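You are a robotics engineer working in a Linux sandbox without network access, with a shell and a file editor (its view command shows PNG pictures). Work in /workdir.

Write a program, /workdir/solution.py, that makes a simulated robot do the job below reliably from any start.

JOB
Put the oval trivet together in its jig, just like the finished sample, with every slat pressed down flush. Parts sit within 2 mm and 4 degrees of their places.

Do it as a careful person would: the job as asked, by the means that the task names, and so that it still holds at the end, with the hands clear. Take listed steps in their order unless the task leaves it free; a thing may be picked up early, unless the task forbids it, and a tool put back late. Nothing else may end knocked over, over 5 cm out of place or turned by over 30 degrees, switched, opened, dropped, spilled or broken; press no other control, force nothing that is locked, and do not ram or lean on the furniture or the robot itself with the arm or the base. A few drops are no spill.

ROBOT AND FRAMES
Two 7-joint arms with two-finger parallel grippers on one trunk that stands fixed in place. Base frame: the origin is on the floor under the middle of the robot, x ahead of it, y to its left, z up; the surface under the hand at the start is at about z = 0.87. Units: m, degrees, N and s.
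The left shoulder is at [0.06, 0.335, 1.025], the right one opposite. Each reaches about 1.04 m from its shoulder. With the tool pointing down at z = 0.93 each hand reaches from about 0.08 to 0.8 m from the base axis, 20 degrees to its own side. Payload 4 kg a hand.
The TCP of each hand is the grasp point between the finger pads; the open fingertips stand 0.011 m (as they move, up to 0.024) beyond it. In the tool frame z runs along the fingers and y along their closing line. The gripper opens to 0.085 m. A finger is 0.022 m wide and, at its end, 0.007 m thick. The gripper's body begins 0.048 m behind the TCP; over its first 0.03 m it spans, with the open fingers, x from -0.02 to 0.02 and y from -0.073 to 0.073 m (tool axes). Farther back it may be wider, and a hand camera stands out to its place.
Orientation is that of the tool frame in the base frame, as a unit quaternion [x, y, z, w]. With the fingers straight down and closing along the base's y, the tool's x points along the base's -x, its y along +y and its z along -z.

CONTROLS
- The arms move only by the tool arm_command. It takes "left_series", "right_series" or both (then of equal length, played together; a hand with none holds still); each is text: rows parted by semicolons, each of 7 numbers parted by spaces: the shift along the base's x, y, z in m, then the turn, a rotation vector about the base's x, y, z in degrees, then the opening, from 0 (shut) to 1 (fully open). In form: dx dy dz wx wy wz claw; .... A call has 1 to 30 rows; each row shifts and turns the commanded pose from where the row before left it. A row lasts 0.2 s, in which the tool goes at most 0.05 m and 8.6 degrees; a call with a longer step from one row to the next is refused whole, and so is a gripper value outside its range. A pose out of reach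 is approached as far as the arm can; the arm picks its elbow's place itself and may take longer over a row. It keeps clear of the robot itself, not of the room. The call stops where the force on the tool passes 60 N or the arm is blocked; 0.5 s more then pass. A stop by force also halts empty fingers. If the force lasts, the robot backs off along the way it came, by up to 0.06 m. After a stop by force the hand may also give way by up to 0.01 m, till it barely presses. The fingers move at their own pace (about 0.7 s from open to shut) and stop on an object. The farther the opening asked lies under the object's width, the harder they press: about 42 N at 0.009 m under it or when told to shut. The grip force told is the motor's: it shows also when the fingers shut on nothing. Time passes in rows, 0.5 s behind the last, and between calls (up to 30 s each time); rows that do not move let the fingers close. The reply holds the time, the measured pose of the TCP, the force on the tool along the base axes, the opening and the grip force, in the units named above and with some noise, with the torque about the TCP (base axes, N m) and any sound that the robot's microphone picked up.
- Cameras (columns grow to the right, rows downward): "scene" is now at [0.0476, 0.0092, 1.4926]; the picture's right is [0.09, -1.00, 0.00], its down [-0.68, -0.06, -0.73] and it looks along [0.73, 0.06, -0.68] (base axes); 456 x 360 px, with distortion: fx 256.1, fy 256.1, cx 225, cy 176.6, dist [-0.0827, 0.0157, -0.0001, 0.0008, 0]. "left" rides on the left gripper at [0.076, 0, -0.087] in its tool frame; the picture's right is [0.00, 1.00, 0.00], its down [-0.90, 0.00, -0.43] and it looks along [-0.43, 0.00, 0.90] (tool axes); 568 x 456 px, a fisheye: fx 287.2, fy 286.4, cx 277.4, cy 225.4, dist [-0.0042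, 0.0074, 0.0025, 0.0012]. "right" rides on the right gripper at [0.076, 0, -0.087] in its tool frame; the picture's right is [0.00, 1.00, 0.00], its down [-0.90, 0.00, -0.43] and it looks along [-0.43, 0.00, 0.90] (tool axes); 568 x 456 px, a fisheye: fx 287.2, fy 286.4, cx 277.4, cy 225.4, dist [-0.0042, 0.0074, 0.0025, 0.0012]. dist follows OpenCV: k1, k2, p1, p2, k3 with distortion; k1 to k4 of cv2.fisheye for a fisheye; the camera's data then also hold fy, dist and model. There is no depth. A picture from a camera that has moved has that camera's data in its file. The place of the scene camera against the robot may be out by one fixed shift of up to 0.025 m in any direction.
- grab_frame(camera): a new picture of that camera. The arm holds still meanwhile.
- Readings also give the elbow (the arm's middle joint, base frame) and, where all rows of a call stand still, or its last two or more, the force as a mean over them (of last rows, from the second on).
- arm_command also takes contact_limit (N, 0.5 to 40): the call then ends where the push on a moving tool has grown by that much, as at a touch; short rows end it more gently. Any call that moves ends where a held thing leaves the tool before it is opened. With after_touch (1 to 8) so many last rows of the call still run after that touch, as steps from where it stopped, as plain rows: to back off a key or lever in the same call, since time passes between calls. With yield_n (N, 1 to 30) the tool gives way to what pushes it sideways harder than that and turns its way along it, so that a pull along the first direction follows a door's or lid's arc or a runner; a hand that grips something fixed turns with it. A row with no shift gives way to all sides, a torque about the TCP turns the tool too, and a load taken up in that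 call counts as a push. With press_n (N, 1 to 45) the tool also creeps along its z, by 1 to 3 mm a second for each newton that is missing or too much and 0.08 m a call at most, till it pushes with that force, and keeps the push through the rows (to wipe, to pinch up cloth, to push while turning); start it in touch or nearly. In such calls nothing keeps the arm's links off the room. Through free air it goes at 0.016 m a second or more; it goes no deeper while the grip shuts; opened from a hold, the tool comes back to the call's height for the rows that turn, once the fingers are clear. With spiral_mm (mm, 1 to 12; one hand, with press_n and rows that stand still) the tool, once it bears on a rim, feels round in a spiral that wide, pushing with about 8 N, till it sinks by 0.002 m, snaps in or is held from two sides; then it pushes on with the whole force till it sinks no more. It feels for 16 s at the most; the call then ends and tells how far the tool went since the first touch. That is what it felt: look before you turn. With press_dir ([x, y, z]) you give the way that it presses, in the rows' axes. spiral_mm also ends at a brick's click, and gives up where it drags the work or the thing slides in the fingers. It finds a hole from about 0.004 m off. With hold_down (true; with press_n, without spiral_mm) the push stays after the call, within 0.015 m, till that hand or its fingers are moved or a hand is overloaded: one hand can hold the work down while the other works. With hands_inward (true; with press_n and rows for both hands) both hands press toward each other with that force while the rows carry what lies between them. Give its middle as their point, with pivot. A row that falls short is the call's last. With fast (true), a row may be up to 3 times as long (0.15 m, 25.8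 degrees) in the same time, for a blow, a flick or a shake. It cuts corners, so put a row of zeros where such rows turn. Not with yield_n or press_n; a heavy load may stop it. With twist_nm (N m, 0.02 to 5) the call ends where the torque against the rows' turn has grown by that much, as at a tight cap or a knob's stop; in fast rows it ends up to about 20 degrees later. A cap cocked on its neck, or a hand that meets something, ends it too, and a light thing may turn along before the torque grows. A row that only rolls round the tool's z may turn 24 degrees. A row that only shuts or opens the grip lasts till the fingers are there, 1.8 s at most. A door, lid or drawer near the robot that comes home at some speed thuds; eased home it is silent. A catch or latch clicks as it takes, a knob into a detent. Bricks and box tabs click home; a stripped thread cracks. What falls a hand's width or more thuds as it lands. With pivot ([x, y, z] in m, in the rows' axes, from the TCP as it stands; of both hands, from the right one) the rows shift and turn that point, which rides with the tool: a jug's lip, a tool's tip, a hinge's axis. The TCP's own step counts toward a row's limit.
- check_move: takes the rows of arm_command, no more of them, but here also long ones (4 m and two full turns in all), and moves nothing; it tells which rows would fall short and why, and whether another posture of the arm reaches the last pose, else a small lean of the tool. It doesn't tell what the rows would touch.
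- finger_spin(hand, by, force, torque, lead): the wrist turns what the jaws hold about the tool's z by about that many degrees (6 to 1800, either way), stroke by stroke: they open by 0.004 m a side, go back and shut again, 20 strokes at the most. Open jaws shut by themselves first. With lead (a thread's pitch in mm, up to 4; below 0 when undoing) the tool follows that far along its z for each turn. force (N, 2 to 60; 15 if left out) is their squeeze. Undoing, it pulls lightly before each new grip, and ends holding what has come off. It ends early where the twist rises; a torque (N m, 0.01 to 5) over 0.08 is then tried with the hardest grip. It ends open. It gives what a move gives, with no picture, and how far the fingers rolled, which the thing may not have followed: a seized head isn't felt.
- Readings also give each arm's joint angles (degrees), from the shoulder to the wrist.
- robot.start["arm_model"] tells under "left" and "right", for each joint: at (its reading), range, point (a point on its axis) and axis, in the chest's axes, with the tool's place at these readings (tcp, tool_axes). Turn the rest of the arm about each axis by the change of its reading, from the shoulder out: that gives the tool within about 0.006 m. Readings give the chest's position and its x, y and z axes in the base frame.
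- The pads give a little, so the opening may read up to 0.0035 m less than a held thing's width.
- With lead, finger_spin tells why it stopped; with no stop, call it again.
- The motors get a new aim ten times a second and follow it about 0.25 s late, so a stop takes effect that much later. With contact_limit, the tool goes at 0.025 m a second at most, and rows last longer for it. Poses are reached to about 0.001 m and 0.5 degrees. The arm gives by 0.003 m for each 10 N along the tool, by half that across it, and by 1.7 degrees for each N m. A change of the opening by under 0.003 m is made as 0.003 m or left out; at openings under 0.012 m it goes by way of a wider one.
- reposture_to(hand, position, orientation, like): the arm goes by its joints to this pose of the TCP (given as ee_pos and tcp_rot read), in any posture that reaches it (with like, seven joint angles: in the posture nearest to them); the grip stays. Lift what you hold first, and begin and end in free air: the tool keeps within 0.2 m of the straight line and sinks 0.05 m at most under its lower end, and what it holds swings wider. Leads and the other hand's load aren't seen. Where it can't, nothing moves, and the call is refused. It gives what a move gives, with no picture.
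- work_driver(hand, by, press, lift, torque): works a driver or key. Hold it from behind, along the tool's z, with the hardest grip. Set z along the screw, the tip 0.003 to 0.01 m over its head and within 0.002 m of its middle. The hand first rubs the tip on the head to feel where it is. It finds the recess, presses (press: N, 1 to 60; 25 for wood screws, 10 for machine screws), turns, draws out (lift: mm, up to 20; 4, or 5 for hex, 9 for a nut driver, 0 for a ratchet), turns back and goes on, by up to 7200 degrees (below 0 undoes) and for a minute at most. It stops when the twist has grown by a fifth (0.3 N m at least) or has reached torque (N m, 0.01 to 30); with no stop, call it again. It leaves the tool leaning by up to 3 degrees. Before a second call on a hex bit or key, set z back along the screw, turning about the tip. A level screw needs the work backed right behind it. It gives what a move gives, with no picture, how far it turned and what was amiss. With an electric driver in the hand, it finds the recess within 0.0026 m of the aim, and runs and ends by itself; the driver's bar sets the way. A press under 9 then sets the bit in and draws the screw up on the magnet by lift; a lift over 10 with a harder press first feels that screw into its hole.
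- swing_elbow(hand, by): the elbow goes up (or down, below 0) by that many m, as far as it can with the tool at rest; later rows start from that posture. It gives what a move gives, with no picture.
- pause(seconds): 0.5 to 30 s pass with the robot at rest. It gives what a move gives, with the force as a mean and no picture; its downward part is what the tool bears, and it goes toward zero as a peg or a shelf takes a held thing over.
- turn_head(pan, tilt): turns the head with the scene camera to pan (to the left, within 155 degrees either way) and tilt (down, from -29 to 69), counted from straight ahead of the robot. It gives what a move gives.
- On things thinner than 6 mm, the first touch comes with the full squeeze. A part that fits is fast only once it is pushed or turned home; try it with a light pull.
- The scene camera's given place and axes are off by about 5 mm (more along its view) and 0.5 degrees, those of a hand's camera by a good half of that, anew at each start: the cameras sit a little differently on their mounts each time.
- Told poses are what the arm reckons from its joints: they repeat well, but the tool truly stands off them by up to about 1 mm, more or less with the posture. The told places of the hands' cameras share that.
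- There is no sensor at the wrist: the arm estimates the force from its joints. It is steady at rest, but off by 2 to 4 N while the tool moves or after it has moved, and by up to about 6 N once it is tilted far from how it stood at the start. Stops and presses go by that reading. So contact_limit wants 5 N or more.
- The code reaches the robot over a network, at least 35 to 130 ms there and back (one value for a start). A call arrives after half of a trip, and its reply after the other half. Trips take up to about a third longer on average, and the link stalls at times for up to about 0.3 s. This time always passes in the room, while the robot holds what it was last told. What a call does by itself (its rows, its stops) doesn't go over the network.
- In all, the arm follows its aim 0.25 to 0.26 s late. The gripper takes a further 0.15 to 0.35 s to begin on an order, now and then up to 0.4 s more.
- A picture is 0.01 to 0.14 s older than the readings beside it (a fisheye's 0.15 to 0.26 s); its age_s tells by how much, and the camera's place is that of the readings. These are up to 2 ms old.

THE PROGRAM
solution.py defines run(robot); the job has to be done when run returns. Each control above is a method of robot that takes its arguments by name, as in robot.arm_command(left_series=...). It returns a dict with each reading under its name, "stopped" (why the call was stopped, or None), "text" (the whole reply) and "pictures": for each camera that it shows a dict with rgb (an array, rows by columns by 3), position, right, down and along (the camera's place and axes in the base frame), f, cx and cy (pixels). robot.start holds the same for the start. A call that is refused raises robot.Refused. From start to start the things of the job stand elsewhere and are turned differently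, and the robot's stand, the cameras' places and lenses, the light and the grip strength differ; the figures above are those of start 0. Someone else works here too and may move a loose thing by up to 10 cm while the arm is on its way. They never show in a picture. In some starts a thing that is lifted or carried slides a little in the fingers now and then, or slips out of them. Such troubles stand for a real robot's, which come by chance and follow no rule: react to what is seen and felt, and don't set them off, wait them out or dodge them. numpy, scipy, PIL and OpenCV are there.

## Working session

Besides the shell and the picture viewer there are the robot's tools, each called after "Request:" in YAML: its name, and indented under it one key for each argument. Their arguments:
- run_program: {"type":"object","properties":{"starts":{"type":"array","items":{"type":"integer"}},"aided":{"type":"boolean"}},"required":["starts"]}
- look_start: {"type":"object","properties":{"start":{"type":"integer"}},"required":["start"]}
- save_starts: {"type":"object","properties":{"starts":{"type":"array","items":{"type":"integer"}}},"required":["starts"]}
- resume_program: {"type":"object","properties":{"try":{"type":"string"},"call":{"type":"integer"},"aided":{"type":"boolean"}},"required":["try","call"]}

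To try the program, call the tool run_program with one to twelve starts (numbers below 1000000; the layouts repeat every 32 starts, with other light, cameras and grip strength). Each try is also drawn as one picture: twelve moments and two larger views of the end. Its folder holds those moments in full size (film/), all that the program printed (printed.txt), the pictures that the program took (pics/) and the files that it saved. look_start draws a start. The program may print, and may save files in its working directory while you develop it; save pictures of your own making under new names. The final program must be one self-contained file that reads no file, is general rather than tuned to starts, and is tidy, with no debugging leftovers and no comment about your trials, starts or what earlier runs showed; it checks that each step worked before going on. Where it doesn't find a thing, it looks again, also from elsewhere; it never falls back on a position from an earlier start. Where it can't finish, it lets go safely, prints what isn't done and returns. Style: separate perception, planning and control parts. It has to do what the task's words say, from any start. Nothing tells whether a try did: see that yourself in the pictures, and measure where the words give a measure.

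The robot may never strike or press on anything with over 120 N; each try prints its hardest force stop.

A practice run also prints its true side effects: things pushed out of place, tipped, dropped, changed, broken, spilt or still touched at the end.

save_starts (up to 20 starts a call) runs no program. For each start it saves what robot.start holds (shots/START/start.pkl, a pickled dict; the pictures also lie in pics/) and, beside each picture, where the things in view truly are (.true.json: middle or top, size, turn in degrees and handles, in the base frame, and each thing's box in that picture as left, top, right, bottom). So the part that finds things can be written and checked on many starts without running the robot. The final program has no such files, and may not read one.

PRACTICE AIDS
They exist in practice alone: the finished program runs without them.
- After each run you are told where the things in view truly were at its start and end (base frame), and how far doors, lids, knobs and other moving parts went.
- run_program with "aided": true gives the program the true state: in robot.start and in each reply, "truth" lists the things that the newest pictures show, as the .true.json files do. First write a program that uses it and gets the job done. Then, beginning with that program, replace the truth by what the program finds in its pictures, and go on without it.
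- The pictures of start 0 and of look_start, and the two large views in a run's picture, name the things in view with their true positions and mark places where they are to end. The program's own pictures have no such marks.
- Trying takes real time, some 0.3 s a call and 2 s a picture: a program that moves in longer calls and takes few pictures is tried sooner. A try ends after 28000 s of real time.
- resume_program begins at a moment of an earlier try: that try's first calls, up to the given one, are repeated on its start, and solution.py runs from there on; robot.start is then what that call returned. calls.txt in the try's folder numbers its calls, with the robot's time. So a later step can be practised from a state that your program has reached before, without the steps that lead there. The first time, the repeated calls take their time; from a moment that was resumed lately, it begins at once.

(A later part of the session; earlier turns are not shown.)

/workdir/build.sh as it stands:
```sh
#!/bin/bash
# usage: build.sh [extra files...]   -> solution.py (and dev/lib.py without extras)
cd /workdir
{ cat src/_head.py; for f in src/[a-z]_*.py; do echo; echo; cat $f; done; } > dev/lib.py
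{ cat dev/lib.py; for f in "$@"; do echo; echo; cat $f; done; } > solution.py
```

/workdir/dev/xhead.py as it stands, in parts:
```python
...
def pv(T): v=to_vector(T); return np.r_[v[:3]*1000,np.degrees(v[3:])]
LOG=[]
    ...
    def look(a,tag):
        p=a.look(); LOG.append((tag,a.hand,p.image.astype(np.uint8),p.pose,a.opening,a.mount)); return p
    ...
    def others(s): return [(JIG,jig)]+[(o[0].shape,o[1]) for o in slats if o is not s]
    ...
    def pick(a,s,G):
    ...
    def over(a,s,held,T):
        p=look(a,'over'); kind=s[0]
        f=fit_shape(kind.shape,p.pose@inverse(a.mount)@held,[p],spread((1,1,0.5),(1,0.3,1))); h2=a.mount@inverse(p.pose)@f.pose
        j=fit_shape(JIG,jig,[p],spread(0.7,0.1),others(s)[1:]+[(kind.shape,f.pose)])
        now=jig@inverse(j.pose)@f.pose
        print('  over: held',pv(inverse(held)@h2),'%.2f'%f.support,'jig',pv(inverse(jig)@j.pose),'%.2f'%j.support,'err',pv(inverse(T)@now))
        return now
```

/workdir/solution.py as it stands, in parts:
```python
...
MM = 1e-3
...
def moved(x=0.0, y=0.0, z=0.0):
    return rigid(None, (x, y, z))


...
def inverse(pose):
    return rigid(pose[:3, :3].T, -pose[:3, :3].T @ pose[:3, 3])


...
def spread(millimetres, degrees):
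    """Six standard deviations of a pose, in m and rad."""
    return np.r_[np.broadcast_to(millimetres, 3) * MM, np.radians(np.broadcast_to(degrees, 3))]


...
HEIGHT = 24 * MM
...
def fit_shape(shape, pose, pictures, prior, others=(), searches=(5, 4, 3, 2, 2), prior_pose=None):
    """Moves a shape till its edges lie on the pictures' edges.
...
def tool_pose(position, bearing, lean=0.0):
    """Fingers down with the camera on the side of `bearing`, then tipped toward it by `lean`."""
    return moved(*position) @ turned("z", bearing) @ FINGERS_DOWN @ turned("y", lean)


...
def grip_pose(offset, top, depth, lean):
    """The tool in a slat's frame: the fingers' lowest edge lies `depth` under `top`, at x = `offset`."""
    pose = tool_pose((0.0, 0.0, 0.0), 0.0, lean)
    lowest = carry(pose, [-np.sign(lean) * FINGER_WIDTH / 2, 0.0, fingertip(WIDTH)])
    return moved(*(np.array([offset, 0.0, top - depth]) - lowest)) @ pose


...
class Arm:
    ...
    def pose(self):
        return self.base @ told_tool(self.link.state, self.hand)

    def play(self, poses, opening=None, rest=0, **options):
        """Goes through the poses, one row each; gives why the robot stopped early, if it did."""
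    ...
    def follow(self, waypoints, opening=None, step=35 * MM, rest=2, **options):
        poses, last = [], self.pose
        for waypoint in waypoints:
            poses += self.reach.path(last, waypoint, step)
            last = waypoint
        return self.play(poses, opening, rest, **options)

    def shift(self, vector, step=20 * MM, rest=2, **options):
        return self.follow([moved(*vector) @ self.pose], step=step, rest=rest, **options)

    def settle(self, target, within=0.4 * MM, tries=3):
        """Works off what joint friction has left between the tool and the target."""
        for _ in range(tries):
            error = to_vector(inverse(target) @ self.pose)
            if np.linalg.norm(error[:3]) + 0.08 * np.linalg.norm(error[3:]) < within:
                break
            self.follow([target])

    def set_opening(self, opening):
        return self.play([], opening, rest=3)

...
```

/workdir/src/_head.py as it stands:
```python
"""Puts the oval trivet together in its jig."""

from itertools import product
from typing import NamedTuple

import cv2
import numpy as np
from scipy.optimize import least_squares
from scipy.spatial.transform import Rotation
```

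```bash
cd /workdir && ls runs runs/006_start0 start0/pics && cat dev/x1.py dev/cam.py dev/mont.py && cat runs/006_start0/printed.txt | head -120
```

```text
runs:
002_start1
003_start0
004_start0
005_start0
006_start0

runs/006_start0:
calls.txt
film
film.png
log.pkl
pics
printed.txt
solution.py

start0/pics:
000_left.json
000_left.png
000_right.json
000_right.png
000_scene.json
000_scene.png
import pickle
np.set_printoptions(precision=2,suppress=True,linewidth=170)
def pv(T): v=to_vector(T); return np.r_[v[:3]*1000,np.degrees(v[3:])]
LOG=[]
def run(robot):
    link=Link(robot); L,R=Arm(link,'left'),Arm(link,'right')
    kinds={k.name:k for k in LOWER_ROW+UPPER_ROW}
    slats=[[kinds[t['name'][:-12]],moved(*t['centre'])@turned('z',t['yaw']),None] for t in robot.start['truth'] if 'slat' in t['name']]
    jig=moved(0.66,0.05,PLATE_Z)
    def look(a,tag):
        p=a.look(); LOG.append((tag,a.hand,p.image.astype(np.uint8),p.pose,a.opening,a.mount)); return p
    def st(a,tag,s=None): print('   ',tag,a.pose[:3,3]*1000,'F',a.force,'op %.1f'%(a.opening*1000),s or '')
    park={a:tool_pose((0.42,a.reach.side*0.42,1.08),-a.reach.side*70,10) for a in (L,R)}
    R.follow([park[R]])
    for a in (L,R):
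        s=a.reach.side; P=[]
        for (dx,dy,z),b,le in (((-0.04,0.08,0.98),-90,25),((-0.06,0.1,0.97),-90,45),((-0.06,0.06,0.98),-135,0),((-0.06,0.04,1.0),0,25),((-0.08,0.04,0.97),0,0),((-0.04,0.0,0.98),45,25)):
            T=tool_pose((0.66+dx,0.05+s*dy,z),s*b,le); a.follow([T],FULL_OPENING); P.append(look(a,'cal')); print(a.hand,'%.3f'%a.reach.slack(T),pv(inverse(T)@a.pose),a.reading('joint angles'))
        a.mount,a.base,jig=calibrate(P,jig,a.mount,a is R); a.margin=4
        a.follow([park[a]])
    def others(s): return [(JIG,jig)]+[(o[0].shape,o[1]) for o in slats if o is not s]
    slots=[(LOWER_ROW[i],jig@moved((i-2)*PITCH,0,HEIGHT/2)@turned('z',-90)) for i in range(5)]+[(UPPER_ROW[i],jig@moved(0,(i-3)*PITCH,HEIGHT/2)) for i in (3,2,4,1,5,0,6)]
    for n,(kind,goal) in enumerate(slots):
        a=R if kind.upper else L
        if n==5: L.follow([moved(0,0,0.06)@L.pose,park[L]])
        s=[s for s in slats if s[0] is kind and s[2] is None][0]
        G=grip_pose(-24*MM,HEIGHT/2,(12 if kind.upper else 15)*MM,25 if n!=4 else 35)
        print('==',kind.name,'slack %.3f %.3f'%(a.reach.slack(s[1]@G),a.reach.slack(goal@G)))
        a.follow([moved(0,0,0.05)@s[1]@G],30*MM); p=look(a,'hover')
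        f=fit_shape(kind.shape,s[1],[p],spread((3,3,0.3),(0.3,0.2,2)),others(s)); print('  hover',pv(inverse(s[1])@f.pose),'%.2f'%f.support); s[1]=f.pose
        a.follow([moved(0,0,0.02)@s[1]@G,s[1]@G],step=15*MM); a.settle(s[1]@G,0.7*MM); st(a,'at')
        T0=a.pose; a.set_opening(0); st(a,'shut'); held=inverse(T0)@s[1]
        r=a.shift((0,0,0.055)); p=look(a,'lifted')
        f=fit_shape(kind.shape,a.pose@held,[p],spread((1,2,1),(1,1,1))); held=inverse(a.pose)@f.pose; print('  lifted',pv(G@held),'%.2f'%f.support,f.samples,r)
        up=(26 if kind.upper else 14)*MM
        T=moved(0,0,up)@goal@inverse(held)
        r=a.follow([moved(0,0,0.015)@T]); a.follow([T],step=10*MM)
        for k in range(2):
            p=look(a,'over')
            f=fit_shape(kind.shape,p.pose@inverse(a.mount)@held,[p],spread((1,1,0.5),(1,0.3,1))); h2=a.mount@inverse(p.pose)@f.pose
            j=fit_shape(JIG,jig,[p],spread(0.7,0.1),others(s)[1:]+[(kind.shape,f.pose)])
            now=jig@inverse(j.pose)@f.pose; err=inverse(moved(0,0,up)@goal)@now
            print('  over: held',pv(inverse(held)@h2),'%.2f'%f.support,'jig',pv(inverse(jig)@j.pose),'%.2f'%j.support,j.samples,'err',pv(err))
            if k==0: T=moved(0,0,up)@goal@inverse(now)@a.pose; a.follow([T]); a.settle(T,0.3*MM); print('   left',pv(inverse(T)@a.pose))
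        rest=6*MM if kind.upper else 0.0
        down=up+err[2,3]-rest
        z0=a.pose[2,3]; st(a,'before')
        r=a.shift((0,0,-down),step=2*MM,contact_limit=15); st(a,'in, short by %.1f'%((a.pose[2,3]-z0+down)*1000),r)
        a.set_opening(24*MM); a.shift((0,0,0.04),step=15*MM); p=look(a,'after')
        f=fit_shape(kind.shape,goal,[p],spread((2,2,5),(1,2,2)),others(s)); print('  after',pv(inverse(goal)@f.pose),'%.2f'%f.support); s[1]=goal; s[2]=n
        if kind.upper or n==0:
            for off in ((0,) if n!=5 else (0,-68,68)):
                Pp=goal@grip_pose((off+(0 if kind.upper else 17))*MM,HEIGHT/2,0,15)
                a.follow([moved(0,0,0.02)@Pp],0.0); a.follow([moved(0,0,0.009)@Pp])
                r=a.shift((0,0,-0.02),step=1*MM,contact_limit=6); st(a,'touch, above %.1f'%((a.pose[2,3]-Pp[2,3])*1000),r)
                for k in range(6):
                    r=a.shift((0,0,-0.003),step=1.5*MM); print('      above %.1f'%((a.pose[2,3]-Pp[2,3])*1000),a.force,r or '',[l for l in link.state['text'].split('\n') if 'sound' in l or 'heard' in l])
                    if a.force[2]>38: break
                a.shift((0,0,0.045))
        pickle.dump(LOG,open('log.pkl','wb'))
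    R.follow([moved(0,0,0.04)@R.pose]); R.follow([tool_pose((0.6,0.0,1.0),90,40)],FULL_OPENING); look(R,'end'); R.follow([park[R]])
    pickle.dump(LOG,open('log.pkl','wb'))
import numpy as np, cv2, json, pickle
def loadpic(path):
    d=json.load(open(path.replace('.png','.json'))); d={k:(np.array(v) if isinstance(v,list) else v) for k,v in d.items()}
    d['rgb']=cv2.imread(path)[...,::-1].copy(); return d
def project(p, X):
    R=np.array([p['right'],p['down'],p['along']]); q=(X-p['position'])@R.T
    k=p['dist']
    if p['model']=='fisheye':
        r=np.hypot(q[...,0],q[...,1])+1e-12; t=np.arctan2(r,q[...,2]); t2=t*t
        s=t*(1+t2*(k[0]+t2*(k[1]+t2*(k[2]+t2*k[3]))))/r
        return np.stack([p['f']*q[...,0]*s+p['cx'],p['fy']*q[...,1]*s+p['cy']],-1)
    x=q[...,0]/q[...,2]; y=q[...,1]/q[...,2]; r2=x*x+y*y; s=1+r2*(k[0]+r2*(k[1]+r2*k[4]))
    return np.stack([p['f']*(x*s+2*k[2]*x*y+k[3]*(r2+2*x*x))+p['cx'],p['fy']*(y*s+k[2]*(r2+2*y*y)+2*k[3]*x*y)+p['cy']],-1)
def ortho(p, c, half, z, res, yaw=0, grid=0.01):
    a=np.arange(-half[0],half[0]+1e-9,res); b=np.arange(-half[1],half[1]+1e-9,res)
    A,B=np.meshgrid(a,b,indexing='ij'); cs,sn=np.cos(np.radians(yaw)),np.sin(np.radians(yaw))
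    X=np.stack([c[0]+cs*A-sn*B,c[1]+sn*A+cs*B,np.full_like(A,z)],-1)
    uv=project(p,X).astype(np.float32)
    im=cv2.remap(p['rgb'][...,::-1].copy(),uv[...,0],uv[...,1],cv2.INTER_CUBIC)
    if grid:
        for g in np.arange(-30,31)*grid:
            i=int(round((g+half[0])/res)); j=int(round((g+half[1])/res))
            col=(0,0,255) if abs(g)<1e-9 else (255,255,255)
            if 0<=i<im.shape[0]: im[i,::4]=col; cv2.putText(im,'%d'%round(g*1000),(2,i-2),0,0.35,(0,255,255))
            if 0<=j<im.shape[1]: im[::4,j]=col; cv2.putText(im,'%d'%round(g*1000),(j+2,10),0,0.35,(0,255,255))
    return im
import sys, cv2, numpy as np
out, cols, sc = sys.argv[1], int(sys.argv[2]), float(sys.argv[3])
ims=[cv2.imread(f) for f in sys.argv[4:]]
ims=[cv2.resize(i,None,fx=sc,fy=sc,interpolation=cv2.INTER_CUBIC if sc>1 else cv2.INTER_AREA) for i in ims]
h=max(i.shape[0] for i in ims); w=max(i.shape[1] for i in ims)
rows=(len(ims)+cols-1)//cols
m=np.zeros((rows*h,cols*w,3),np.uint8)
for k,i in enumerate(ims):
    m[k//cols*h:k//cols*h+i.shape[0],k%cols*w:k%cols*w+i.shape[1]]=i
cv2.imwrite(out,m)
right 0.085 [ 0.   -0.6   0.    0.04  0.   -0.16] [20.6, 41.6, 8.2, 63.1, -31.4, 71.5, 84.5]
right 0.095 [0.21 0.2  0.49 0.09 0.08 0.21] [5.4, 40.3, -1.6, 79.9, -49.9, 64.4, 107.9]
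right 0.042 [-1.13 -0.71 -0.5  -0.19 -0.17  0.18] [33.6, 47.8, 8.9, 45.4, -6.5, 86.9, 107.4]
right 0.115 [-1.18 -0.5   0.88 -0.17  0.07 -0.27] [64.9, 38.6, 46.8, 75.5, -18.0, 53.8, -22.5]
right 0.052 [ 0.5   0.5   0.5   0.23  0.34 -0.11] [47.1, 49.3, 37.8, 50.2, -27.8, 87.1, -18.9]
right 0.017 [ 1.03  0.71  0.48 -0.26 -0.18  0.2 ] [57.9, 60.6, 54.8, 34.0, -21.9, 90.8, -74.1]
calib 6 [ 1.83 -1.43  1.77  0.3  -0.24 -0.04] [-0.58  0.09  0.61  0.01  0.04  0.  ] [659.89  49.63 889.82  -0.01  -0.04   0.04] 2.2182108998388403
left 0.081 [-0.4   0.   -0.08 -0.28  0.16 -0.23] [0.8, 39.8, -11.7, 67.6, -18.5, 70.1, 86.1]
left 0.081 [ 0.14  0.   -0.57 -0.04 -0.18 -0.11] [-15.7, 41.8, -20.6, 79.7, -34.8, 65.0, 106.4]
left 0.064 [-0.21 -0.49  0.2   0.08  0.41 -0.18] [16.6, 41.4, -11.5, 59.0, 7.3, 80.4, 108.3]
left 0.130 [-0.31  0.7  -0.04 -0.24 -0.29  0.53] [47.3, 27.2, 26.3, 87.3, -1.9, 45.4, -24.3]
left 0.070 [ 0.4   0.5  -0.3   0.23 -0.11 -0.23] [34.2, 39.9, 19.4, 63.9, -12.5, 78.2, -16.8]
left 0.071 [ 0.17  0.28 -0.69 -0.12 -0.02  0.15] [56.3, 47.2, 41.3, 60.0, -5.5, 72.7, -71.2]
calib 6 [-0.28  1.37 -2.4  -0.12 -0.26 -0.1 ] [-0.08 -1.39  0.83  0.02  0.01  0.08] [659.92  50.43 889.24  -0.02  -0.01  -0.04] 1.0573312179603667
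  lifted [-0.31 -0.17  0.71 -0.57 -0.1  -0.25] 0.88 161
== offset 0 0
  over: held [ 0.01 -0.05 -0.15  0.08 -0.11  0.01] 0.78 jig [-0.07 -0.3   0.11  0.11 -0.02 -0.02] 0.98 err [ 0.32 -0.4  -0.23  0.02 -0.18 -0.06]
  over: held [ 0.02 -0.08 -0.16 -0.06 -0.09  0.  ] 0.79 jig [ 0.04 -0.23  0.12  0.08 -0.02  0.  ] 0.99 err [-0.01  0.37 -0.06 -0.11 -0.09 -0.08]
     [ 0.09  0.47 12.24 -0.11 -0.09 -0.08] [ 0.6 -1.   0.4] [0.12, -0.01, 0.19]
     [ 0.09  0.6   9.94 -0.05 -0.1   0.43] [-0.3  0.3  0.8] [0.04, -0.12, 0.18]
     [-0.01  0.7   8.64 -0.05 -0.1   0.43] [-0.4 -0.4  0.9] [0.09, -0.12, 0.18]
     [ 0.2   0.52  8.14  0.   -0.11  0.19] [0.6 0.6 4.4] [-0.02, 0.12, 0.02]
     [ 0.46  0.59  7.5   0.02 -0.25  0.11] [0.5 1.3 5.8] [-0.1, 0.23, -0.05]
     [ 0.46  0.49  7.    0.02 -0.25  0.11] [-0.7  0.8  6.3] [-0.04, 0.15, -0.01]
     [ 0.43  0.17  6.27  0.04 -0.43  0.03] [-2.5  1.4 10.2] [0.04, 0.05, 0.04]
     [ 0.56  0.36  5.41  0.08 -0.51  0.2 ] [-1.8  1.9 11.2] [-0.09, 0.18, 0.0]
     [ 0.42  0.35  5.27  0.2  -0.43  0.06] [-2.6  2.3 13.7] [-0.04, 0.17, -0.01]
  over: held [ 0.12 -0.16  0.05  0.33 -0.43 -0.06] 0.81 jig [ 0.1  -0.21  0.05  0.07 -0.04 -0.01] 0.98 err [ 0.58  0.21  5.59  0.49 -0.84  0.11]
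== offset 1 0
  over: held [-0.01  0.06  0.31  0.89 -0.6   0.46] 0.71 jig [ 0.09 -0.27  0.01  0.06  0.02  0.08] 0.98 err [-1.18  0.39  1.09  1.01 -0.78  0.29]
  over: held [-0.    0.02  0.21  0.63 -0.46  0.41] 0.77 jig [-0.03 -0.33 -0.19  0.09 -0.04 -0.01] 0.98 err [-0.04 -0.13 -0.2  -0.26 -0.2  -0.02]
     [ 1.04  0.05 13.17 -0.1   0.12  0.02] [0.1 4.6 1. ] [0.34, 0.12, 0.21]
     [ 1.21  0.79 11.74 -0.34  0.45  0.38] [-1.2  5.3  1. ] [0.32, -0.09, 0.23]
     [ 1.31  0.92 10.54 -0.5   0.45  0.35] [-2.1  4.8  2. ] [0.44, -0.19, 0.31]
     [ 1.94  0.56  8.17 -0.42  0.37  0.36] [-0.2  1.5  2.3] [0.75, 0.02, 0.18]
     [ 1.97  0.9   6.7  -0.34  0.29  0.38] [-1.2  1.8  2.9] [0.7, -0.06, 0.23]
     [ 1.97  0.84  6.7  -0.31  0.29  0.22] [-2.1  2.2  5.1] [0.7, -0.03, 0.24]
     [ 2.03  0.84  6.77 -0.31  0.13  0.22] [-2.9  2.6  7.7] [0.7, -0.02, 0.24]
     [ 2.4   1.15  6.34 -0.17 -0.04  0.34] [-3.3  3.   9.7] [0.57, 0.01, 0.3]
     [ 3.56  1.06  5.2  -0.07 -0.45  0.27] [-2.4  4.8 11.8] [0.21, 0.18, 0.17]
  over: held [ 0.22  0.11  0.54  0.98 -1.26  0.5 ] 0.78 jig [-0.01 -0.41  0.14  0.09 -0.05 -0.02] 0.98 err [ 3.71  1.1   5.21  0.14 -1.25  0.39]
== offset 2 0
  over: held [ 0.71  0.01  1.11  0.62 -1.27  0.35] 0.75 jig [ 0.28 -0.33  0.06  0.09 -0.02 -0.02] 0.98 err [ 1.73 -0.25  1.8  -0.21 -0.89 -0.12]
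  over: held [ 0.15  0.03  0.64  0.54 -1.54  0.33] 0.68 jig [ 0.23 -0.16  0.04  0.06 -0.01 -0.  ] 0.99 err [-0.38  0.33 -1.7  -0.02 -0.29  0.13]
     [ 1.79  0.15 11.97 -0.04  0.05  0.21] [-0.8 -4.   0.2] [-0.19, 0.21, 0.21]
     [ 1.76  0.04 11.64  0.08  0.13  0.07] [-0.9 -5.   2.1] [-0.03, 0.21, 0.21]
     [ 1.63  0.57 10.61  0.2   0.45  0.26] [-1.8 -4.3  4.6] [0.06, 0.14, 0.26]
     [1.73 0.47 8.81 0.2  0.45 0.26] [-1.9 -6.5  6.1] [0.46, 0.12, 0.29]
     [1.89 0.48 6.27 0.3  0.54 0.2 ] [-0.2 -6.   5.4] [0.37, 0.29, 0.18]
     [1.82 0.24 4.7  0.22 0.46 0.18] [-1.  -6.2  3.8] [0.33, 0.2, 0.2]
     [1.72 0.34 4.6  0.22 0.46 0.18] [-2.1 -5.7  6.1] [0.32, 0.21, 0.2]
     [1.58 0.29 4.57 0.25 0.3  0.02] [-2.8 -5.5  9.2] [0.38, 0.28, 0.19]
     [1.56 0.33 4.54 0.47 0.37 0.15] [-1.8 -5.4 11.4] [0.38, 0.3, 0.23]
  over: held [ 0.28  0.06 -0.21  0.98 -0.15  0.56] 0.76 jig [-0.03 -0.22  0.22  0.09 -0.    0.02] 0.97 err [1.67 0.6  3.57 0.91 1.59 0.32]
== offset -1 0
  over: held [ 0.69  0.06  0.81  0.72 -1.06  0.44] 0.70 jig [ 0.09 -0.35  0.24  0.   -0.    0.02] 0.98 err [ 3.69  0.35 -1.85  0.39  0.04  0.14]
  over: held [ 0.66  0.07  0.82  0.78 -1.06  0.42] 0.69 jig [ 0.15 -0.11 -0.04  0.12 -0.05 -0.03] 0.98 err [ 0.08  0.01  0.78  0.1  -0.18 -0.04]
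     [-0.66 -0.17 13.34  0.19 -0.08 -0.1 ] [-0.6 -2.7  0.1] [0.12, -0.01, 0.38]
     [-0.62 -0.27 11.98  0.19  0.07 -0.1 ] [-0.6 -2.5  2.7] [0.26, 0.0, 0.41]
     [-0.25  0.02 10.14  0.24  0.15  0.07] [ 0.6 -2.1  3.7] [0.3, 0.25, 0.37]
     [0.05 0.02 7.84 0.24 0.15 0.07] [ 0.2 -3.9  4.4] [0.54, 0.22, 0.39]
     [ 0.18 -0.17  6.18  0.19  0.07 -0.1 ] [ 1.5 -4.2  2.4] [0.37, 0.34, 0.24]
     [0.28 0.08 3.38 0.16 0.07 0.05] [ 1.3 -4.9  2.2] [0.45, 0.33, 0.27]
     [ 0.18 -0.07  2.28  0.19  0.07 -0.1 ] [-0.5 -3.6  2.7] [0.33, 0.01, 0.37]
     [ 0.17 -0.07  1.28  0.19  0.07 -0.1 ] [-0.8 -4.5  4.1] [0.42, 0.05, 0.41]
     [ 0.24  0.03  1.35  0.33 -0.1   0.01] [-1.4 -4.   6.6] [0.42, 0.07, 0.43]
  over: held [ 0.17  0.07  0.15  0.79 -0.65  0.42] 0.84 jig [-0.06 -0.04 -0.09  0.09 -0.04 -0.01] 0.98 err [-0.15  0.17  0.73  0.24  0.34 -0.04]
== offset 0 1
  over: held [ 0.19  0.07  0.11  0.83 -0.78  0.45] 0.84 jig [ 0.12 -0.26  0.29  0.11 -0.04 -0.02] 0.98 err [-1.25 -1.28  0.14  0.1   0.13 -0.02]
  over: held [ 0.12  0.07  0.24  0.92 -0.77  0.43] 0.85 jig [-0.06  0.06  0.12  0.05 -0.04 -0.01] 0.99 err [ 0.1   0.11  0.92  0.24 -0.24 -0.06]
     [ 0.23  1.17 12.25  0.16 -0.32 -0.08] [ 0.1  1.1 -2.1] [-0.06, 0.03, 0.21]
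     [ 0.33  1.37 10.55  0.16 -0.32 -0.08] [ 0.9  0.9 -0.7] [0.05, 0.17, 0.17]
     [ 0.16  1.29  8.87  0.    0.34 -0.11] [-0.6  0.4  0.7] [0.1, 0.27, 0.28]
     [ 0.09  1.08  8.71  0.12  0.26 -0.25] [-1.1  0.6  3.5] [0.17, 0.24, 0.24]
     [ 0.09  0.78  8.41  0.12  0.26 -0.25] [-3.4  0.3  6.9] [0.3, 0.29, 0.22]
     [ 0.39  0.33  2.71 -0.06 -0.23 -0.21] [-3.9  0.7  4.1] [0.04, 0.08, 0.24]
     [ 0.23  0.33  2.26 -0.06 -0.58 -0.2 ] [-4.3  0.8  4.4] [-0.06, 0.09, 0.27]
     [ 0.02  0.33  0.86 -0.06 -0.58 -0.2 ] [-3.  -0.1  3.8] [-0.02, 0.27, 0.19]
     [-0.01  0.37  0.82  0.02 -0.5  -0.19] [-3.9  0.2  6.6] [0.04, 0.29, 0.18]
  over: held [ 0.07  0.1  -0.22  0.87 -0.25  0.52] 0.80 jig [ 0.15  0.1  -0.15  0.07 -0.03 -0.01] 0.98 err [-0.02  0.24  0.63  0.08  0.03 -0.03]
== offset 0 -1
  over: held [ 0.07  0.04 -0.21  0.76 -0.31  0.42] 0.78 jig [-0.01 -0.28 -0.12  0.03 -0.01  0.02] 0.97 err [-0.01  2.55  0.59  0.1   0.06  0.23]
  over: held [ 0.08  0.08 -0.22  0.77 -0.25  0.4 ] 0.80 jig [ 0.02 -0.28 -0.24  0.07 -0.01 -0.  ] 0.99 err [-0.06 -0.05 -0.05  0.09  0.19 -0.26]
     [-0.36 -1.15 11.95  0.09  0.19 -0.26] [-0.8 -0.4  1.2] [0.2, 0.06, 0.27]
     [-0.36 -0.95 10.55  0.09  0.19 -0.26] [ 0.5  0.6 -0.3] [-0.01, 0.22, 0.21]
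     [ 0.04 -0.34  8.26  0.11 -0.07 -0.01] [-0.3  0.6  2.6] [0.01, 0.03, 0.35]
     [-0.36 -0.17  6.05  0.17  0.19  0.09] [ 0.9  0.2 -0.5] [-0.06, 0.08, 0.41]
     [-0.3  -0.53  3.92  0.21  0.03 -0.07] [4.4 0.3 2.2] [0.16, 0.26, 0.32]
     [-0.06 -0.33  2.35  0.21  0.19 -0.07] [-1.  -0.4  1.7] [0.19, -0.11, 0.47]
     [-0.37 -0.33  0.75  0.21  0.19 -0.07] [ 1.9 -0.2  2.4] [0.1, -0.05, 0.35]
     [-0.37 -0.23  0.65  0.21  0.19 -0.07] [-0.4  0.2  5. ] [0.12, 0.0, 0.41]
     [-0.37 -0.23  0.65  0.21  0.19 -0.07] [-1.2  0.5  7.4] [0.13, 0.02, 0.39]
  over: held [ 0.08  0.08 -0.07  0.71 -0.34  0.43] 0.86 jig [ 0.09 -0.13 -0.16  0.08 -0.02  0.01] 0.97 err [-0.19 -0.35  0.74  0.08  0.06 -0.1 ]
== offset 0.5 0
  over: held [ 0.1   0.14 -0.13  0.9  -0.33  0.54] 0.81 jig [ 0.14 -0.44  0.03  0.09 -0.04 -0.03] 0.97 err [-0.2  -0.71 -0.32  0.19  0.09 -0.11]
  over: held [ 0.07  0.08 -0.13  0.81 -0.31  0.4 ] 0.83 jig [ 0.16 -0.05  0.19  0.05 -0.05 -0.01] 0.99 err [ 0.69 -0.04  0.44 -0.16 -0.16  0.07]
     [ 1.32 -0.08 12.27 -0.24 -0.24  0.05] [ 0.8 -0.6 -0.1] [0.11, 0.06, 0.25]
     [ 1.32  0.17  9.87 -0.28 -0.24  0.21] [ 0.2 -0.7  0.5] [0.09, 0.0, 0.28]
     [ 1.25  0.35  8.4  -0.16 -0.32  0.07] [ 0.7 -2.8  0.6] [0.39, 0.07, 0.24]
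     [ 1.27  0.15  6.93 -0.16 -0.63  0.07] [ 1.  -1.7  1.9] [0.17, 0.13, 0.14]
     [ 1.08  0.18  5.44 -0.18 -0.65  0.15] [ 0.6 -0.8  1.8] [-0.08, 0.12, 0.16]
     [ 0.37  0.15  3.53 -0.16 -0.63  0.07] [-1.   0.   4.3] [0.28, -0.1, 0.28]
     [ 0.37  0.15  3.53 -0.16 -0.63  0.07] [-2.2  0.3  6.5] [0.33, -0.06, 0.29]
     [ 0.31  0.13  3.37 -0.   -0.47  0.1 ] [-3.   0.7  9.3] [0.37, -0.05, 0.28]
     [ 0.31  0.13  3.37 -0.   -0.47  0.1 ] [-3.7  1.  11.6] [0.41, -0.01, 0.31]
  over: held [ 0.17  0.03  0.28  0.79 -0.98  0.37] 0.79 jig [ 0.03 -0.08 -0.17  0.08 -0.03 -0.02] 0.98 err [ 0.36  0.2   4.13  0.03 -1.12  0.03]
```

View /workdir/start0/pics/000_scene.png

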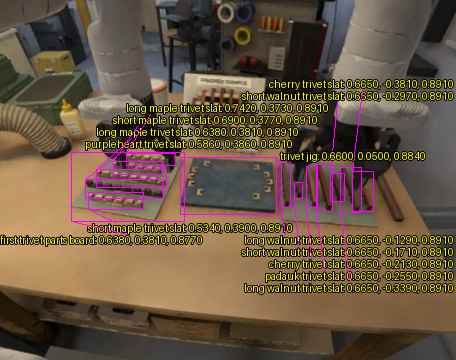

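```bash
cd /workdir && ls runs/006_start0/pics | head -60 && python3 - <<'E'
import pickle,cv2,numpy as np
L=pickle.load(open('runs/006_start0/log.pkl','rb'))
print([(i,l[0],l[1]) for i,l in enumerate(L)])
E
cat shots/0/pics/*scene*.true.json | head -50
```

```text
000_left.json
000_left.png
000_right.json
000_right.png
000_scene.json
000_scene.png
004_right.json
004_right.png
006_right.json
006_right.png
009_right.json
009_right.png
012_right.json
012_right.png
014_right.json
014_right.png
017_right.json
017_right.png
021_left.json
021_left.png
024_left.json
024_left.png
026_left.json
026_left.png
029_left.json
029_left.png
031_left.json
031_left.png
034_left.json
034_left.png
038_left.json
038_left.png
047_left.json
047_left.png
052_left.json
052_left.png
059_left.json
059_left.png
071_right.json
071_right.png
072_left.json
072_left.png
077_left.json
077_left.png
084_left.json
084_left.png
095_right.json
095_right.png
096_left.json
096_left.png
101_left.json
101_left.png
108_left.json
108_left.png
119_right.json
119_right.png
120_left.json
120_left.png
125_left.json
125_left.png
[(0, 'cal', 'right'), (1, 'cal', 'right'), (2, 'cal', 'right'), (3, 'cal', 'right'), (4, 'cal', 'right'), (5, 'cal', 'right'), (6, 'cal', 'left'), (7, 'cal', 'left'), (8, 'cal', 'left'), (9, 'cal', 'left'), (10, 'cal', 'left'), (11, 'cal', 'left'), (12, 'hover', 'left'), (13, 'lifted', 'left'), (14, 'over', 'left'), (15, 'over', 'left'), (16, 'side', 'right'), (17, 'over', 'left'), (18, 'over', 'left'), (19, 'over', 'left'), (20, 'side', 'right'), (21, 'over', 'left'), (22, 'over', 'left'), (23, 'over', 'left'), (24, 'side', 'right'), (25, 'over', 'left'), (26, 'over', 'left'), (27, 'over', 'left'), (28, 'side', 'right'), (29, 'over', 'left'), (30, 'over', 'left'), (31, 'over', 'left'), (32, 'side',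 'right'), (33, 'over', 'left'), (34, 'over', 'left'), (35, 'over', 'left'), (36, 'side', 'right'), (37, 'over', 'left'), (38, 'over', 'left'), (39, 'over', 'left'), (40, 'side', 'right'), (41, 'over', 'left')]
{"time_s": 0.0, "things": [{"name": "short maple trivet slat", "centre": [0.534, 0.39, 0.891], "size": [0.176, 0.012, 0.024], "yaw": -95.0, "tilt": 0, "foot_top_z": [0.879, 0.903], "box": [88, 192, 143, 209]}, {"name": "purpleheart trivet slat", "centre": [0.586, 0.386, 0.891], "size": [0.262, 0.012, 0.024], "yaw": -95.0, "tilt": 0, "foot_top_z": [0.879, 0.903], "box": [85, 179, 163, 198]}, {"name": "long maple trivet slat", "centre": [0.638, 0.381, 0.891], "size": [0.244, 0.012, 0.024], "yaw": -95.0, "tilt": 0, "foot_top_z": [0.879, 0.903], "box": [96, 169, 166, 187]}, {"name": "short maple trivet slat", "centre": [0.69, 0.377, 0.891], "size": [0.176, 0.012, 0.024], "yaw": -95.0, "tilt": 0, "foot_top_z": [0.879, 0.903], "box": [113, 161, 162, 174]}, {"name": "long maple trivet slat", "centre": [0.742, 0.373, 0.891], "size": [0.244, 0.012, 0.024], "yaw": -95.0, "tilt": 0, "foot_top_z": [0.879, 0.903], "box": [126, 153, 175, 165]}, {"name": "long walnut trivet slat", "centre": [0.665, -0.129, 0.891], "size": [0.184, 0.012, 0.024], "yaw": 0.0, "tilt": 0, "foot_top_z": [0.879, 0.903], "box": [281, 162, 290, 207]}, {"name": "short walnut trivet slat", "centre": [0.665, -0.171, 0.891], "size": [0.104, 0.012, 0.024], "yaw": 0.0, "tilt": 0, "foot_top_z": [0.879, 0.903], "box": [294, 182, 302, 198]}, {"name": "cherry trivet slat", "centre": [0.665, -0.213, 0.891], "size": [0.168, 0.012, 0.024], "yaw": 0.0, "tilt": 0, "foot_top_z": [0.879, 0.903], "box": [306, 166, 317, 207]}, {"name": "padauk trivet slat", "centre": [0.665, -0.255, 0.891], "size": [0.19, 0.012, 0.024], "yaw":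 0.0, "tilt": 0, "foot_top_z": [0.879, 0.903], "box": [316, 164, 332, 211]}, {"name": "short walnut trivet slat", "centre": [0.665, -0.297, 0.891], "size": [0.104, 0.012, 0.024], "yaw": 0.0, "tilt": 0, "foot_top_z": [0.879, 0.903], "box": [330, 173, 344, 201]}, {"name": "long walnut trivet slat", "centre": [0.665, -0.339, 0.891], "size": [0.184, 0.012, 0.024], "yaw": 0.0, "tilt": 0, "foot_top_z": [0.879, 0.903], "box": [340, 167, 361, 212]}, {"name": "cherry trivet slat", "centre": [0.665, -0.381, 0.891], "size": [0.168, 0.012, 0.024], "yaw": 0.0, "tilt": 0, "foot_top_z": [0.879, 0.903], "box": [352, 171, 373, 211]}, {"name": "trivet jig", "centre": [0.66, 0.05, 0.884], "size": [0.286, 0.22, 0.029], "yaw": -90.0, "tilt": 0, "foot_top_z": [0.87, 0.899], "box": [180, 157, 276, 214]}, {"name": "first trivet parts board", "centre": [0.638, 0.381, 0.877], "size": [0.28, 0.28, 0.015], "yaw": -95.0, "tilt": 0, "foot_top_z": [0.87, 0.885], "box": [71, 152, 184, 221]}]}
```

```bash
cd /workdir && python3 dev/mont.py v/a.png 2 1.5 runs/006_start0/pics/071_right.png runs/006_start0/pics/072_left.png runs/006_start0/pics/024_left.png runs/006_start0/pics/006_right.png
```

```text
(no output)
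```

View /workdir/v/a.png

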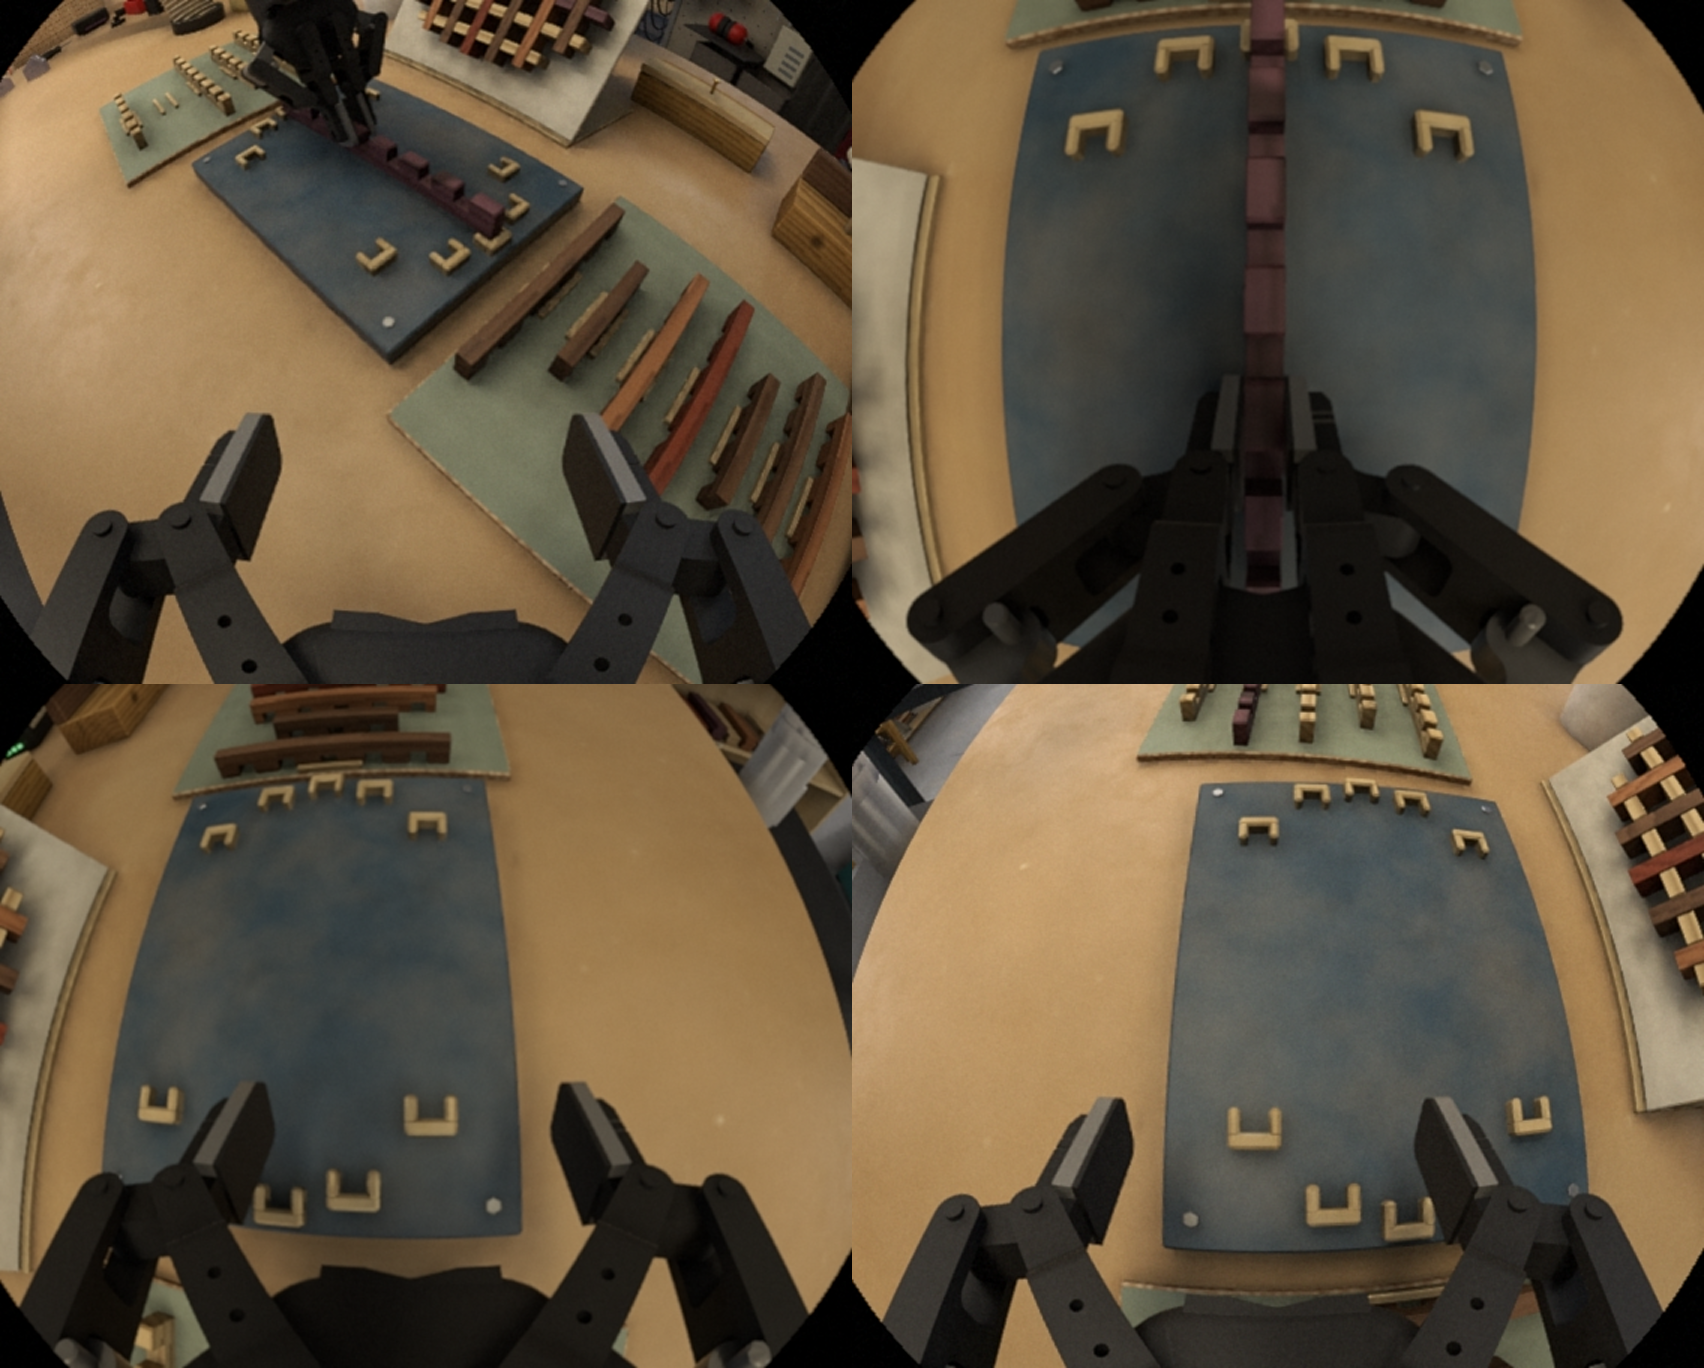

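```bash
cd /workdir && cat > dev/x3.py <<'E'
    def txt(): 
        t=link.state['text']; return [l[:260] for l in t.split('\n') if any(w in l for w in ('sound','heard','stopped','spiral','sank','since','click'))]
    def align(a,s,held,T):
        a.follow([moved(0,0,0.012)@T@inverse(held)]); a.follow([T@inverse(held)],step=10*MM)
        now=over(a,s,held,T); U=T@inverse(now)@a.pose; rel=inverse(a.pose)@now; a.follow([U]); a.settle(U,0.3*MM,3)
        return rel
    def wiggle(a,goal,amp,n,force):
        P=a.pose; ax=goal[:3,:3]; pts=[]
        for k in range(n):
            pts+=[ax@np.array(v)*amp for v in ((1,0,0),(0,1,0),(-1,0,0),(0,-1,0))]
        return a.play([moved(*p)@P for p in pts]+[P],rest=2,press_n=force,press_dir=[0,0,-1])
    def report(a,tag,goal,rel,r): print('  ',tag,pv(inverse(goal)@a.pose@rel),a.force,r or '',txt())
    for n in (2,0,1,3,4):
        kind,goal=slots[n]; s=[s for s in slats if s[0] is kind and s[2] is None][0]; a=L
        G=grip_pose(-24*MM,HEIGHT/2,15*MM,25 if n!=4 else 35); held=pick(a,s,G)
        up=13*MM
        tests=[(m,dx,dy) for m in 'WS' for dx,dy in ((0,0),(1.2,0),(-1.2,0),(0,1.2))] if n==2 else [('W',1,1),('S',1,1),('W',0,0)] if n==0 else [('W',0,0)]
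        for k,(m,dx,dy) in enumerate(tests):
            print('==',kind.name,m,dx,dy)
            T=moved(0,0,up)@goal@moved(dx*MM,dy*MM,0)
            rel=align(a,s,held,T); report(a,'top',goal,rel,None)
            if m=='W':
                r=a.play([],rest=4,press_n=6,press_dir=[0,0,-1]); report(a,'touch',goal,rel,r)
                r=wiggle(a,goal,1.0*MM,3,8); report(a,'wig',goal,rel,r)
            else:
                r=a.play([],rest=6,press_n=12,spiral_mm=2,press_dir=[0,0,-1]); report(a,'spi',goal,rel,r)
            now=over(a,s,held,goal); held=inverse(a.pose)@now
            if k<len(tests)-1: a.shift((0,0,0.025),step=5*MM)
        a.set_opening(24*MM); a.shift((0,0,0.05),step=15*MM); p=look(a,'after')
        f=fit_shape(kind.shape,goal,[p],spread((2,2,5),(1,2,2)),others(s)); print('  after',pv(inverse(goal)@f.pose),'%.2f'%f.support); s[1]=goal; s[2]=n
    L.follow([moved(0,0,0.04)@L.pose,park[L]])
    pickle.dump(LOG,open('log.pkl','wb'))
    for n in (5,6):
        kind,goal=slots[n]; s=[s for s in slats if s[0] is kind and s[2] is None][0]; a=R
        G=grip_pose(-24*MM,HEIGHT/2,11*MM,25); held=pick(a,s,G)
        print('==',kind.name)
        T=moved(0,0,27*MM)@goal
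        rel=align(a,s,held,T); report(a,'top',goal,rel,None)
        L.follow([tool_pose((0.56,0.22,0.99),-60,55)])
        if n==5:
            for k in range(14):
                r=a.shift((0,0,-0.002),step=2*MM); report(a,'step',goal,rel,r)
                if a.force[2]>12: break
            r=wiggle(a,goal,1.0*MM,3,8); report(a,'wig',goal,rel,r)
        else:
            r=a.play([],rest=6,press_n=12,spiral_mm=2,press_dir=[0,0,-1]); report(a,'spi',goal,rel,r)
        over(a,s,held,goal); look(L,'side')
        a.set_opening(24*MM); a.shift((0,0,0.04),step=15*MM); p=look(a,'after'); look(L,'side')
        f=fit_shape(kind.shape,moved(0,0,0.006)@goal,[p],spread((2,2,5),(1,2,2)),others(s)); print('  after',pv(inverse(goal)@f.pose),'%.2f'%f.support); s[1]=goal; s[2]=n
        for off in (0,-68,68):
            Pp=goal@grip_pose(off*MM,HEIGHT/2,0,15)
            a.follow([moved(0,0,0.025)@Pp],0.0); a.follow([moved(0,0,0.016)@Pp])
            for F in (6,15,25,35,45):
                r=a.play([],rest=8,press_n=F,press_dir=[0,0,-1]); print('      press',off,F,'above %.1f'%((a.pose[2,3]-Pp[2,3])*1000),a.force,r or '',txt())
            look(L,'side')
            a.shift((0,0,0.045))
        a.set_opening(24*MM);p=look(a,'pressed')
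        f=fit_shape(kind.shape,goal,[p],spread((2,2,5),(1,2,2)),others(s)); print('  pressed',pv(inverse(goal)@f.pose),'%.2f'%f.support)
        pickle.dump(LOG,open('log.pkl','wb'))
E
sed -i "s/; print(a.hand,'%.3f'%a.reach.slack(T),pv(inverse(T)@a.pose),a.reading('joint angles'))//" dev/xhead.py
cat dev/xhead.py dev/x3.py > dev/x.py; ./build.sh dev/x.py; python3 -c "import ast;ast.parse(open('solution.py').read())"
```

```text
(no output)
```

Request:
run_program:
  starts: [0]
  aided: true

```text
start 0: the program crashed; ended at 318 s after 195 calls; force stops 0; side effects: trivet low3 is still touched; picture: runs/007_start0/film.png
truly, at the start (base frame, m): short maple trivet slat middle [0.534, 0.39, 0.891], turned -95.0 degrees; purpleheart trivet slat middle [0.586, 0.386, 0.891], turned -95.0 degrees; long maple trivet slat middle [0.638, 0.381, 0.891], turned -95.0 degrees; short maple trivet slat middle [0.69, 0.377, 0.891], turned -95.0 degrees; long maple trivet slat middle [0.742, 0.373, 0.891], turned -95.0 degrees; long walnut trivet slat middle [0.665, -0.129, 0.891], turned 0.0 degrees; short walnut trivet slat middle [0.665, -0.171, 0.891], turned 0.0 degrees; cherry trivet slat middle [0.665, -0.213, 0.891], turned 0.0 degrees; padauk trivet slat middle [0.665, -0.255, 0.891], turned 0.0 degrees; short walnut trivet slat middle [0.665, -0.297, 0.891], turned 0.0 degrees; long walnut trivet slat middle [0.665, -0.339, 0.891], turned 0.0 degrees; cherry trivet slat middle [0.665, -0.381, 0.891], turned 0.0 degrees; trivet jig middle [0.66, 0.05, 0.884], turned -90.0 degrees; first trivet parts board middle [0.638, 0.381, 0.877], turned -95.0 degrees
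truly, at the end (base frame, m): short maple trivet slat middle [0.592, 0.05, 0.906], turned -90.0 degrees; purpleheart trivet slat middle [0.66, 0.05, 0.902], turned -90.0 degrees; long maple trivet slat middle [0.626, 0.05, 0.908], turned -90.0 degrees; short maple trivet slat middle [0.689, 0.377, 0.891], turned -95.0 degrees; long maple trivet slat middle [0.74, 0.373, 0.891], turned -95.0 degrees; long walnut trivet slat middle [0.665, -0.129, 0.891], turned 0.0 degrees; short walnut trivet slat middle [0.665, -0.171, 0.891], turned 0.0 degrees; cherry trivet slat middle [0.665, -0.213, 0.891], turned 0.0 degrees; padauk trivet slat middle [0.665, -0.255, 0.891], turned 0.0 degrees; short walnut trivet slat middle [0.665, -0.297, 0.891], turned 0.0 degrees; long walnut trivet slat middle [0.665, -0.339, 0.891], turned 0.0 degrees; cherry trivet slat middle [0.665, -0.381, 0.891], turned 0.0 degrees; first trivet parts board middle [0.637, 0.381, 0.877], turned -95.0 degrees; filler tub middle [1.01, 0.4, 0.962], turned -130.0 degrees; glue bottle middle [0.87, 0.7, 0.959], turned -70.0 degrees; finished sample middle [0.917, 0.105, 0.99], turned -93.0 degrees
88 0.72 8.16 0.35 0.03 0.3 ] [-1.4  0.6  8.7]  []
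  over: held [-0.27 -0.11  0.08  0.29 -0.3   0.06] 0.84 jig [-0.08 -0.01  0.13  0.15  0.01  0.03] 0.98 err [0.91 0.68 7.98 0.7  0.22 0.18]
== short maple S 1 1
  over: held [ 0.1   0.01  0.19  0.05 -0.1  -0.01] 0.81 jig [-0.05  0.04 -0.01  0.11 -0.    0.  ] 0.97 err [-0.25  0.37  0.54 -0.01 -0.14 -0.03]
   top [ 0.92  0.93 13.1  -0.09  0.45 -0.04] [ 0.4 -2.  -2.4]  []
   spi [-0.01  0.23  2.61 -0.23 -1.02 -0.16] [-4.9 -4.1  8. ]  ['the left tool went since the first touch: [-0.0002, 0.0013, -0.0057]']
  over: held [ 0.07  0.03  0.29 -0.02 -0.23  0.2 ] 0.80 jig [ 0.34  0.27  0.13  0.02 -0.02  0.21] 0.98 err [ 0.02 -0.11  2.61 -0.32 -1.11 -0.09]
== short maple W 0 0
  over: held [-0.79  0.38  1.71  0.33 -0.16  0.41] 0.47 jig [ 0.15 -0.15  0.06  0.11  0.02 -0.05] 0.98 err [ 0.97  0.08  5.09  0.36 -0.29  0.49]
   top [ 1.07 -0.57 12.49  0.09 -0.03 -0.16] [-0.7 -8.4  4.9]  []
   touch [ 0.51 -0.77 11.83  0.09  0.12 -0.16] [-0.4 -7.6  4. ]  []
   wig [-0.45 -0.32  5.86  0.05  0.28  0.  ] [-0.3 -5.3  7.3]  []
  over: held [ 0.47  0.32  0.27  0.06 -0.95  0.2 ] 0.82 jig [-0.03 -0.25 -0.2   0.12 -0.02 -0.  ] 0.97 err [ 0.66 -0.19  4.71 -0.21 -0.54 -0.3 ]
  after [ 0.44 -0.3   4.53 -0.23 -1.98 -0.09] 0.85
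  lifted [-0.63  0.19  0.38  0.92 -0.33  0.43] 0.88 160
== long maple W 0 0
  over: held [-0.05 -0.14  0.   -0.56 -0.06 -0.08] 0.87 jig [-0.03 -0.16  0.01  0.11  0.02  0.  ] 0.95 err [-0.87  0.31 -0.09 -0.55  0.13 -0.07]
   top [-0.34 -0.44 13.04  0.09  0.05  0.4 ] [ 1.  -1.8  0.5]  []
   touch [-0.11 -0.13  7.67  0.04 -0.03  0.22] [0.7 0.9 4.3]  []
   wig [ 0.16 -0.13  6.23  0.04 -0.19  0.22] [-0.1  1.6  7.8]  []
  over: held [-0.03 -0.17 -0.03 -0.73 -0.09 -0.36] 0.88 jig [-0.26 -0.22 -0.06  0.13  0.03 -0.  ] 0.95 err [ 0.11  0.09  6.24 -0.11 -0.2   0.02]
  after [ 0.34  0.16  6.11 -0.16  0.01  0.07] 0.88
Traceback (most recent call last):
  File "solution.py", line 619, in run
    G=grip_pose(-24*MM,HEIGHT/2,15*MM,25 if n!=4 else 35); held=pick(a,s,G)
                                                                ~~~~^^^^^^^
  File "solution.py", line 595, in pick
    a.shift((0,0,0.05)); assert a.pose[2,3]>z+0.045; p=look(a,'lifted')
                                ^^^^^^^^^^^^^^^^^^^
AssertionError
```

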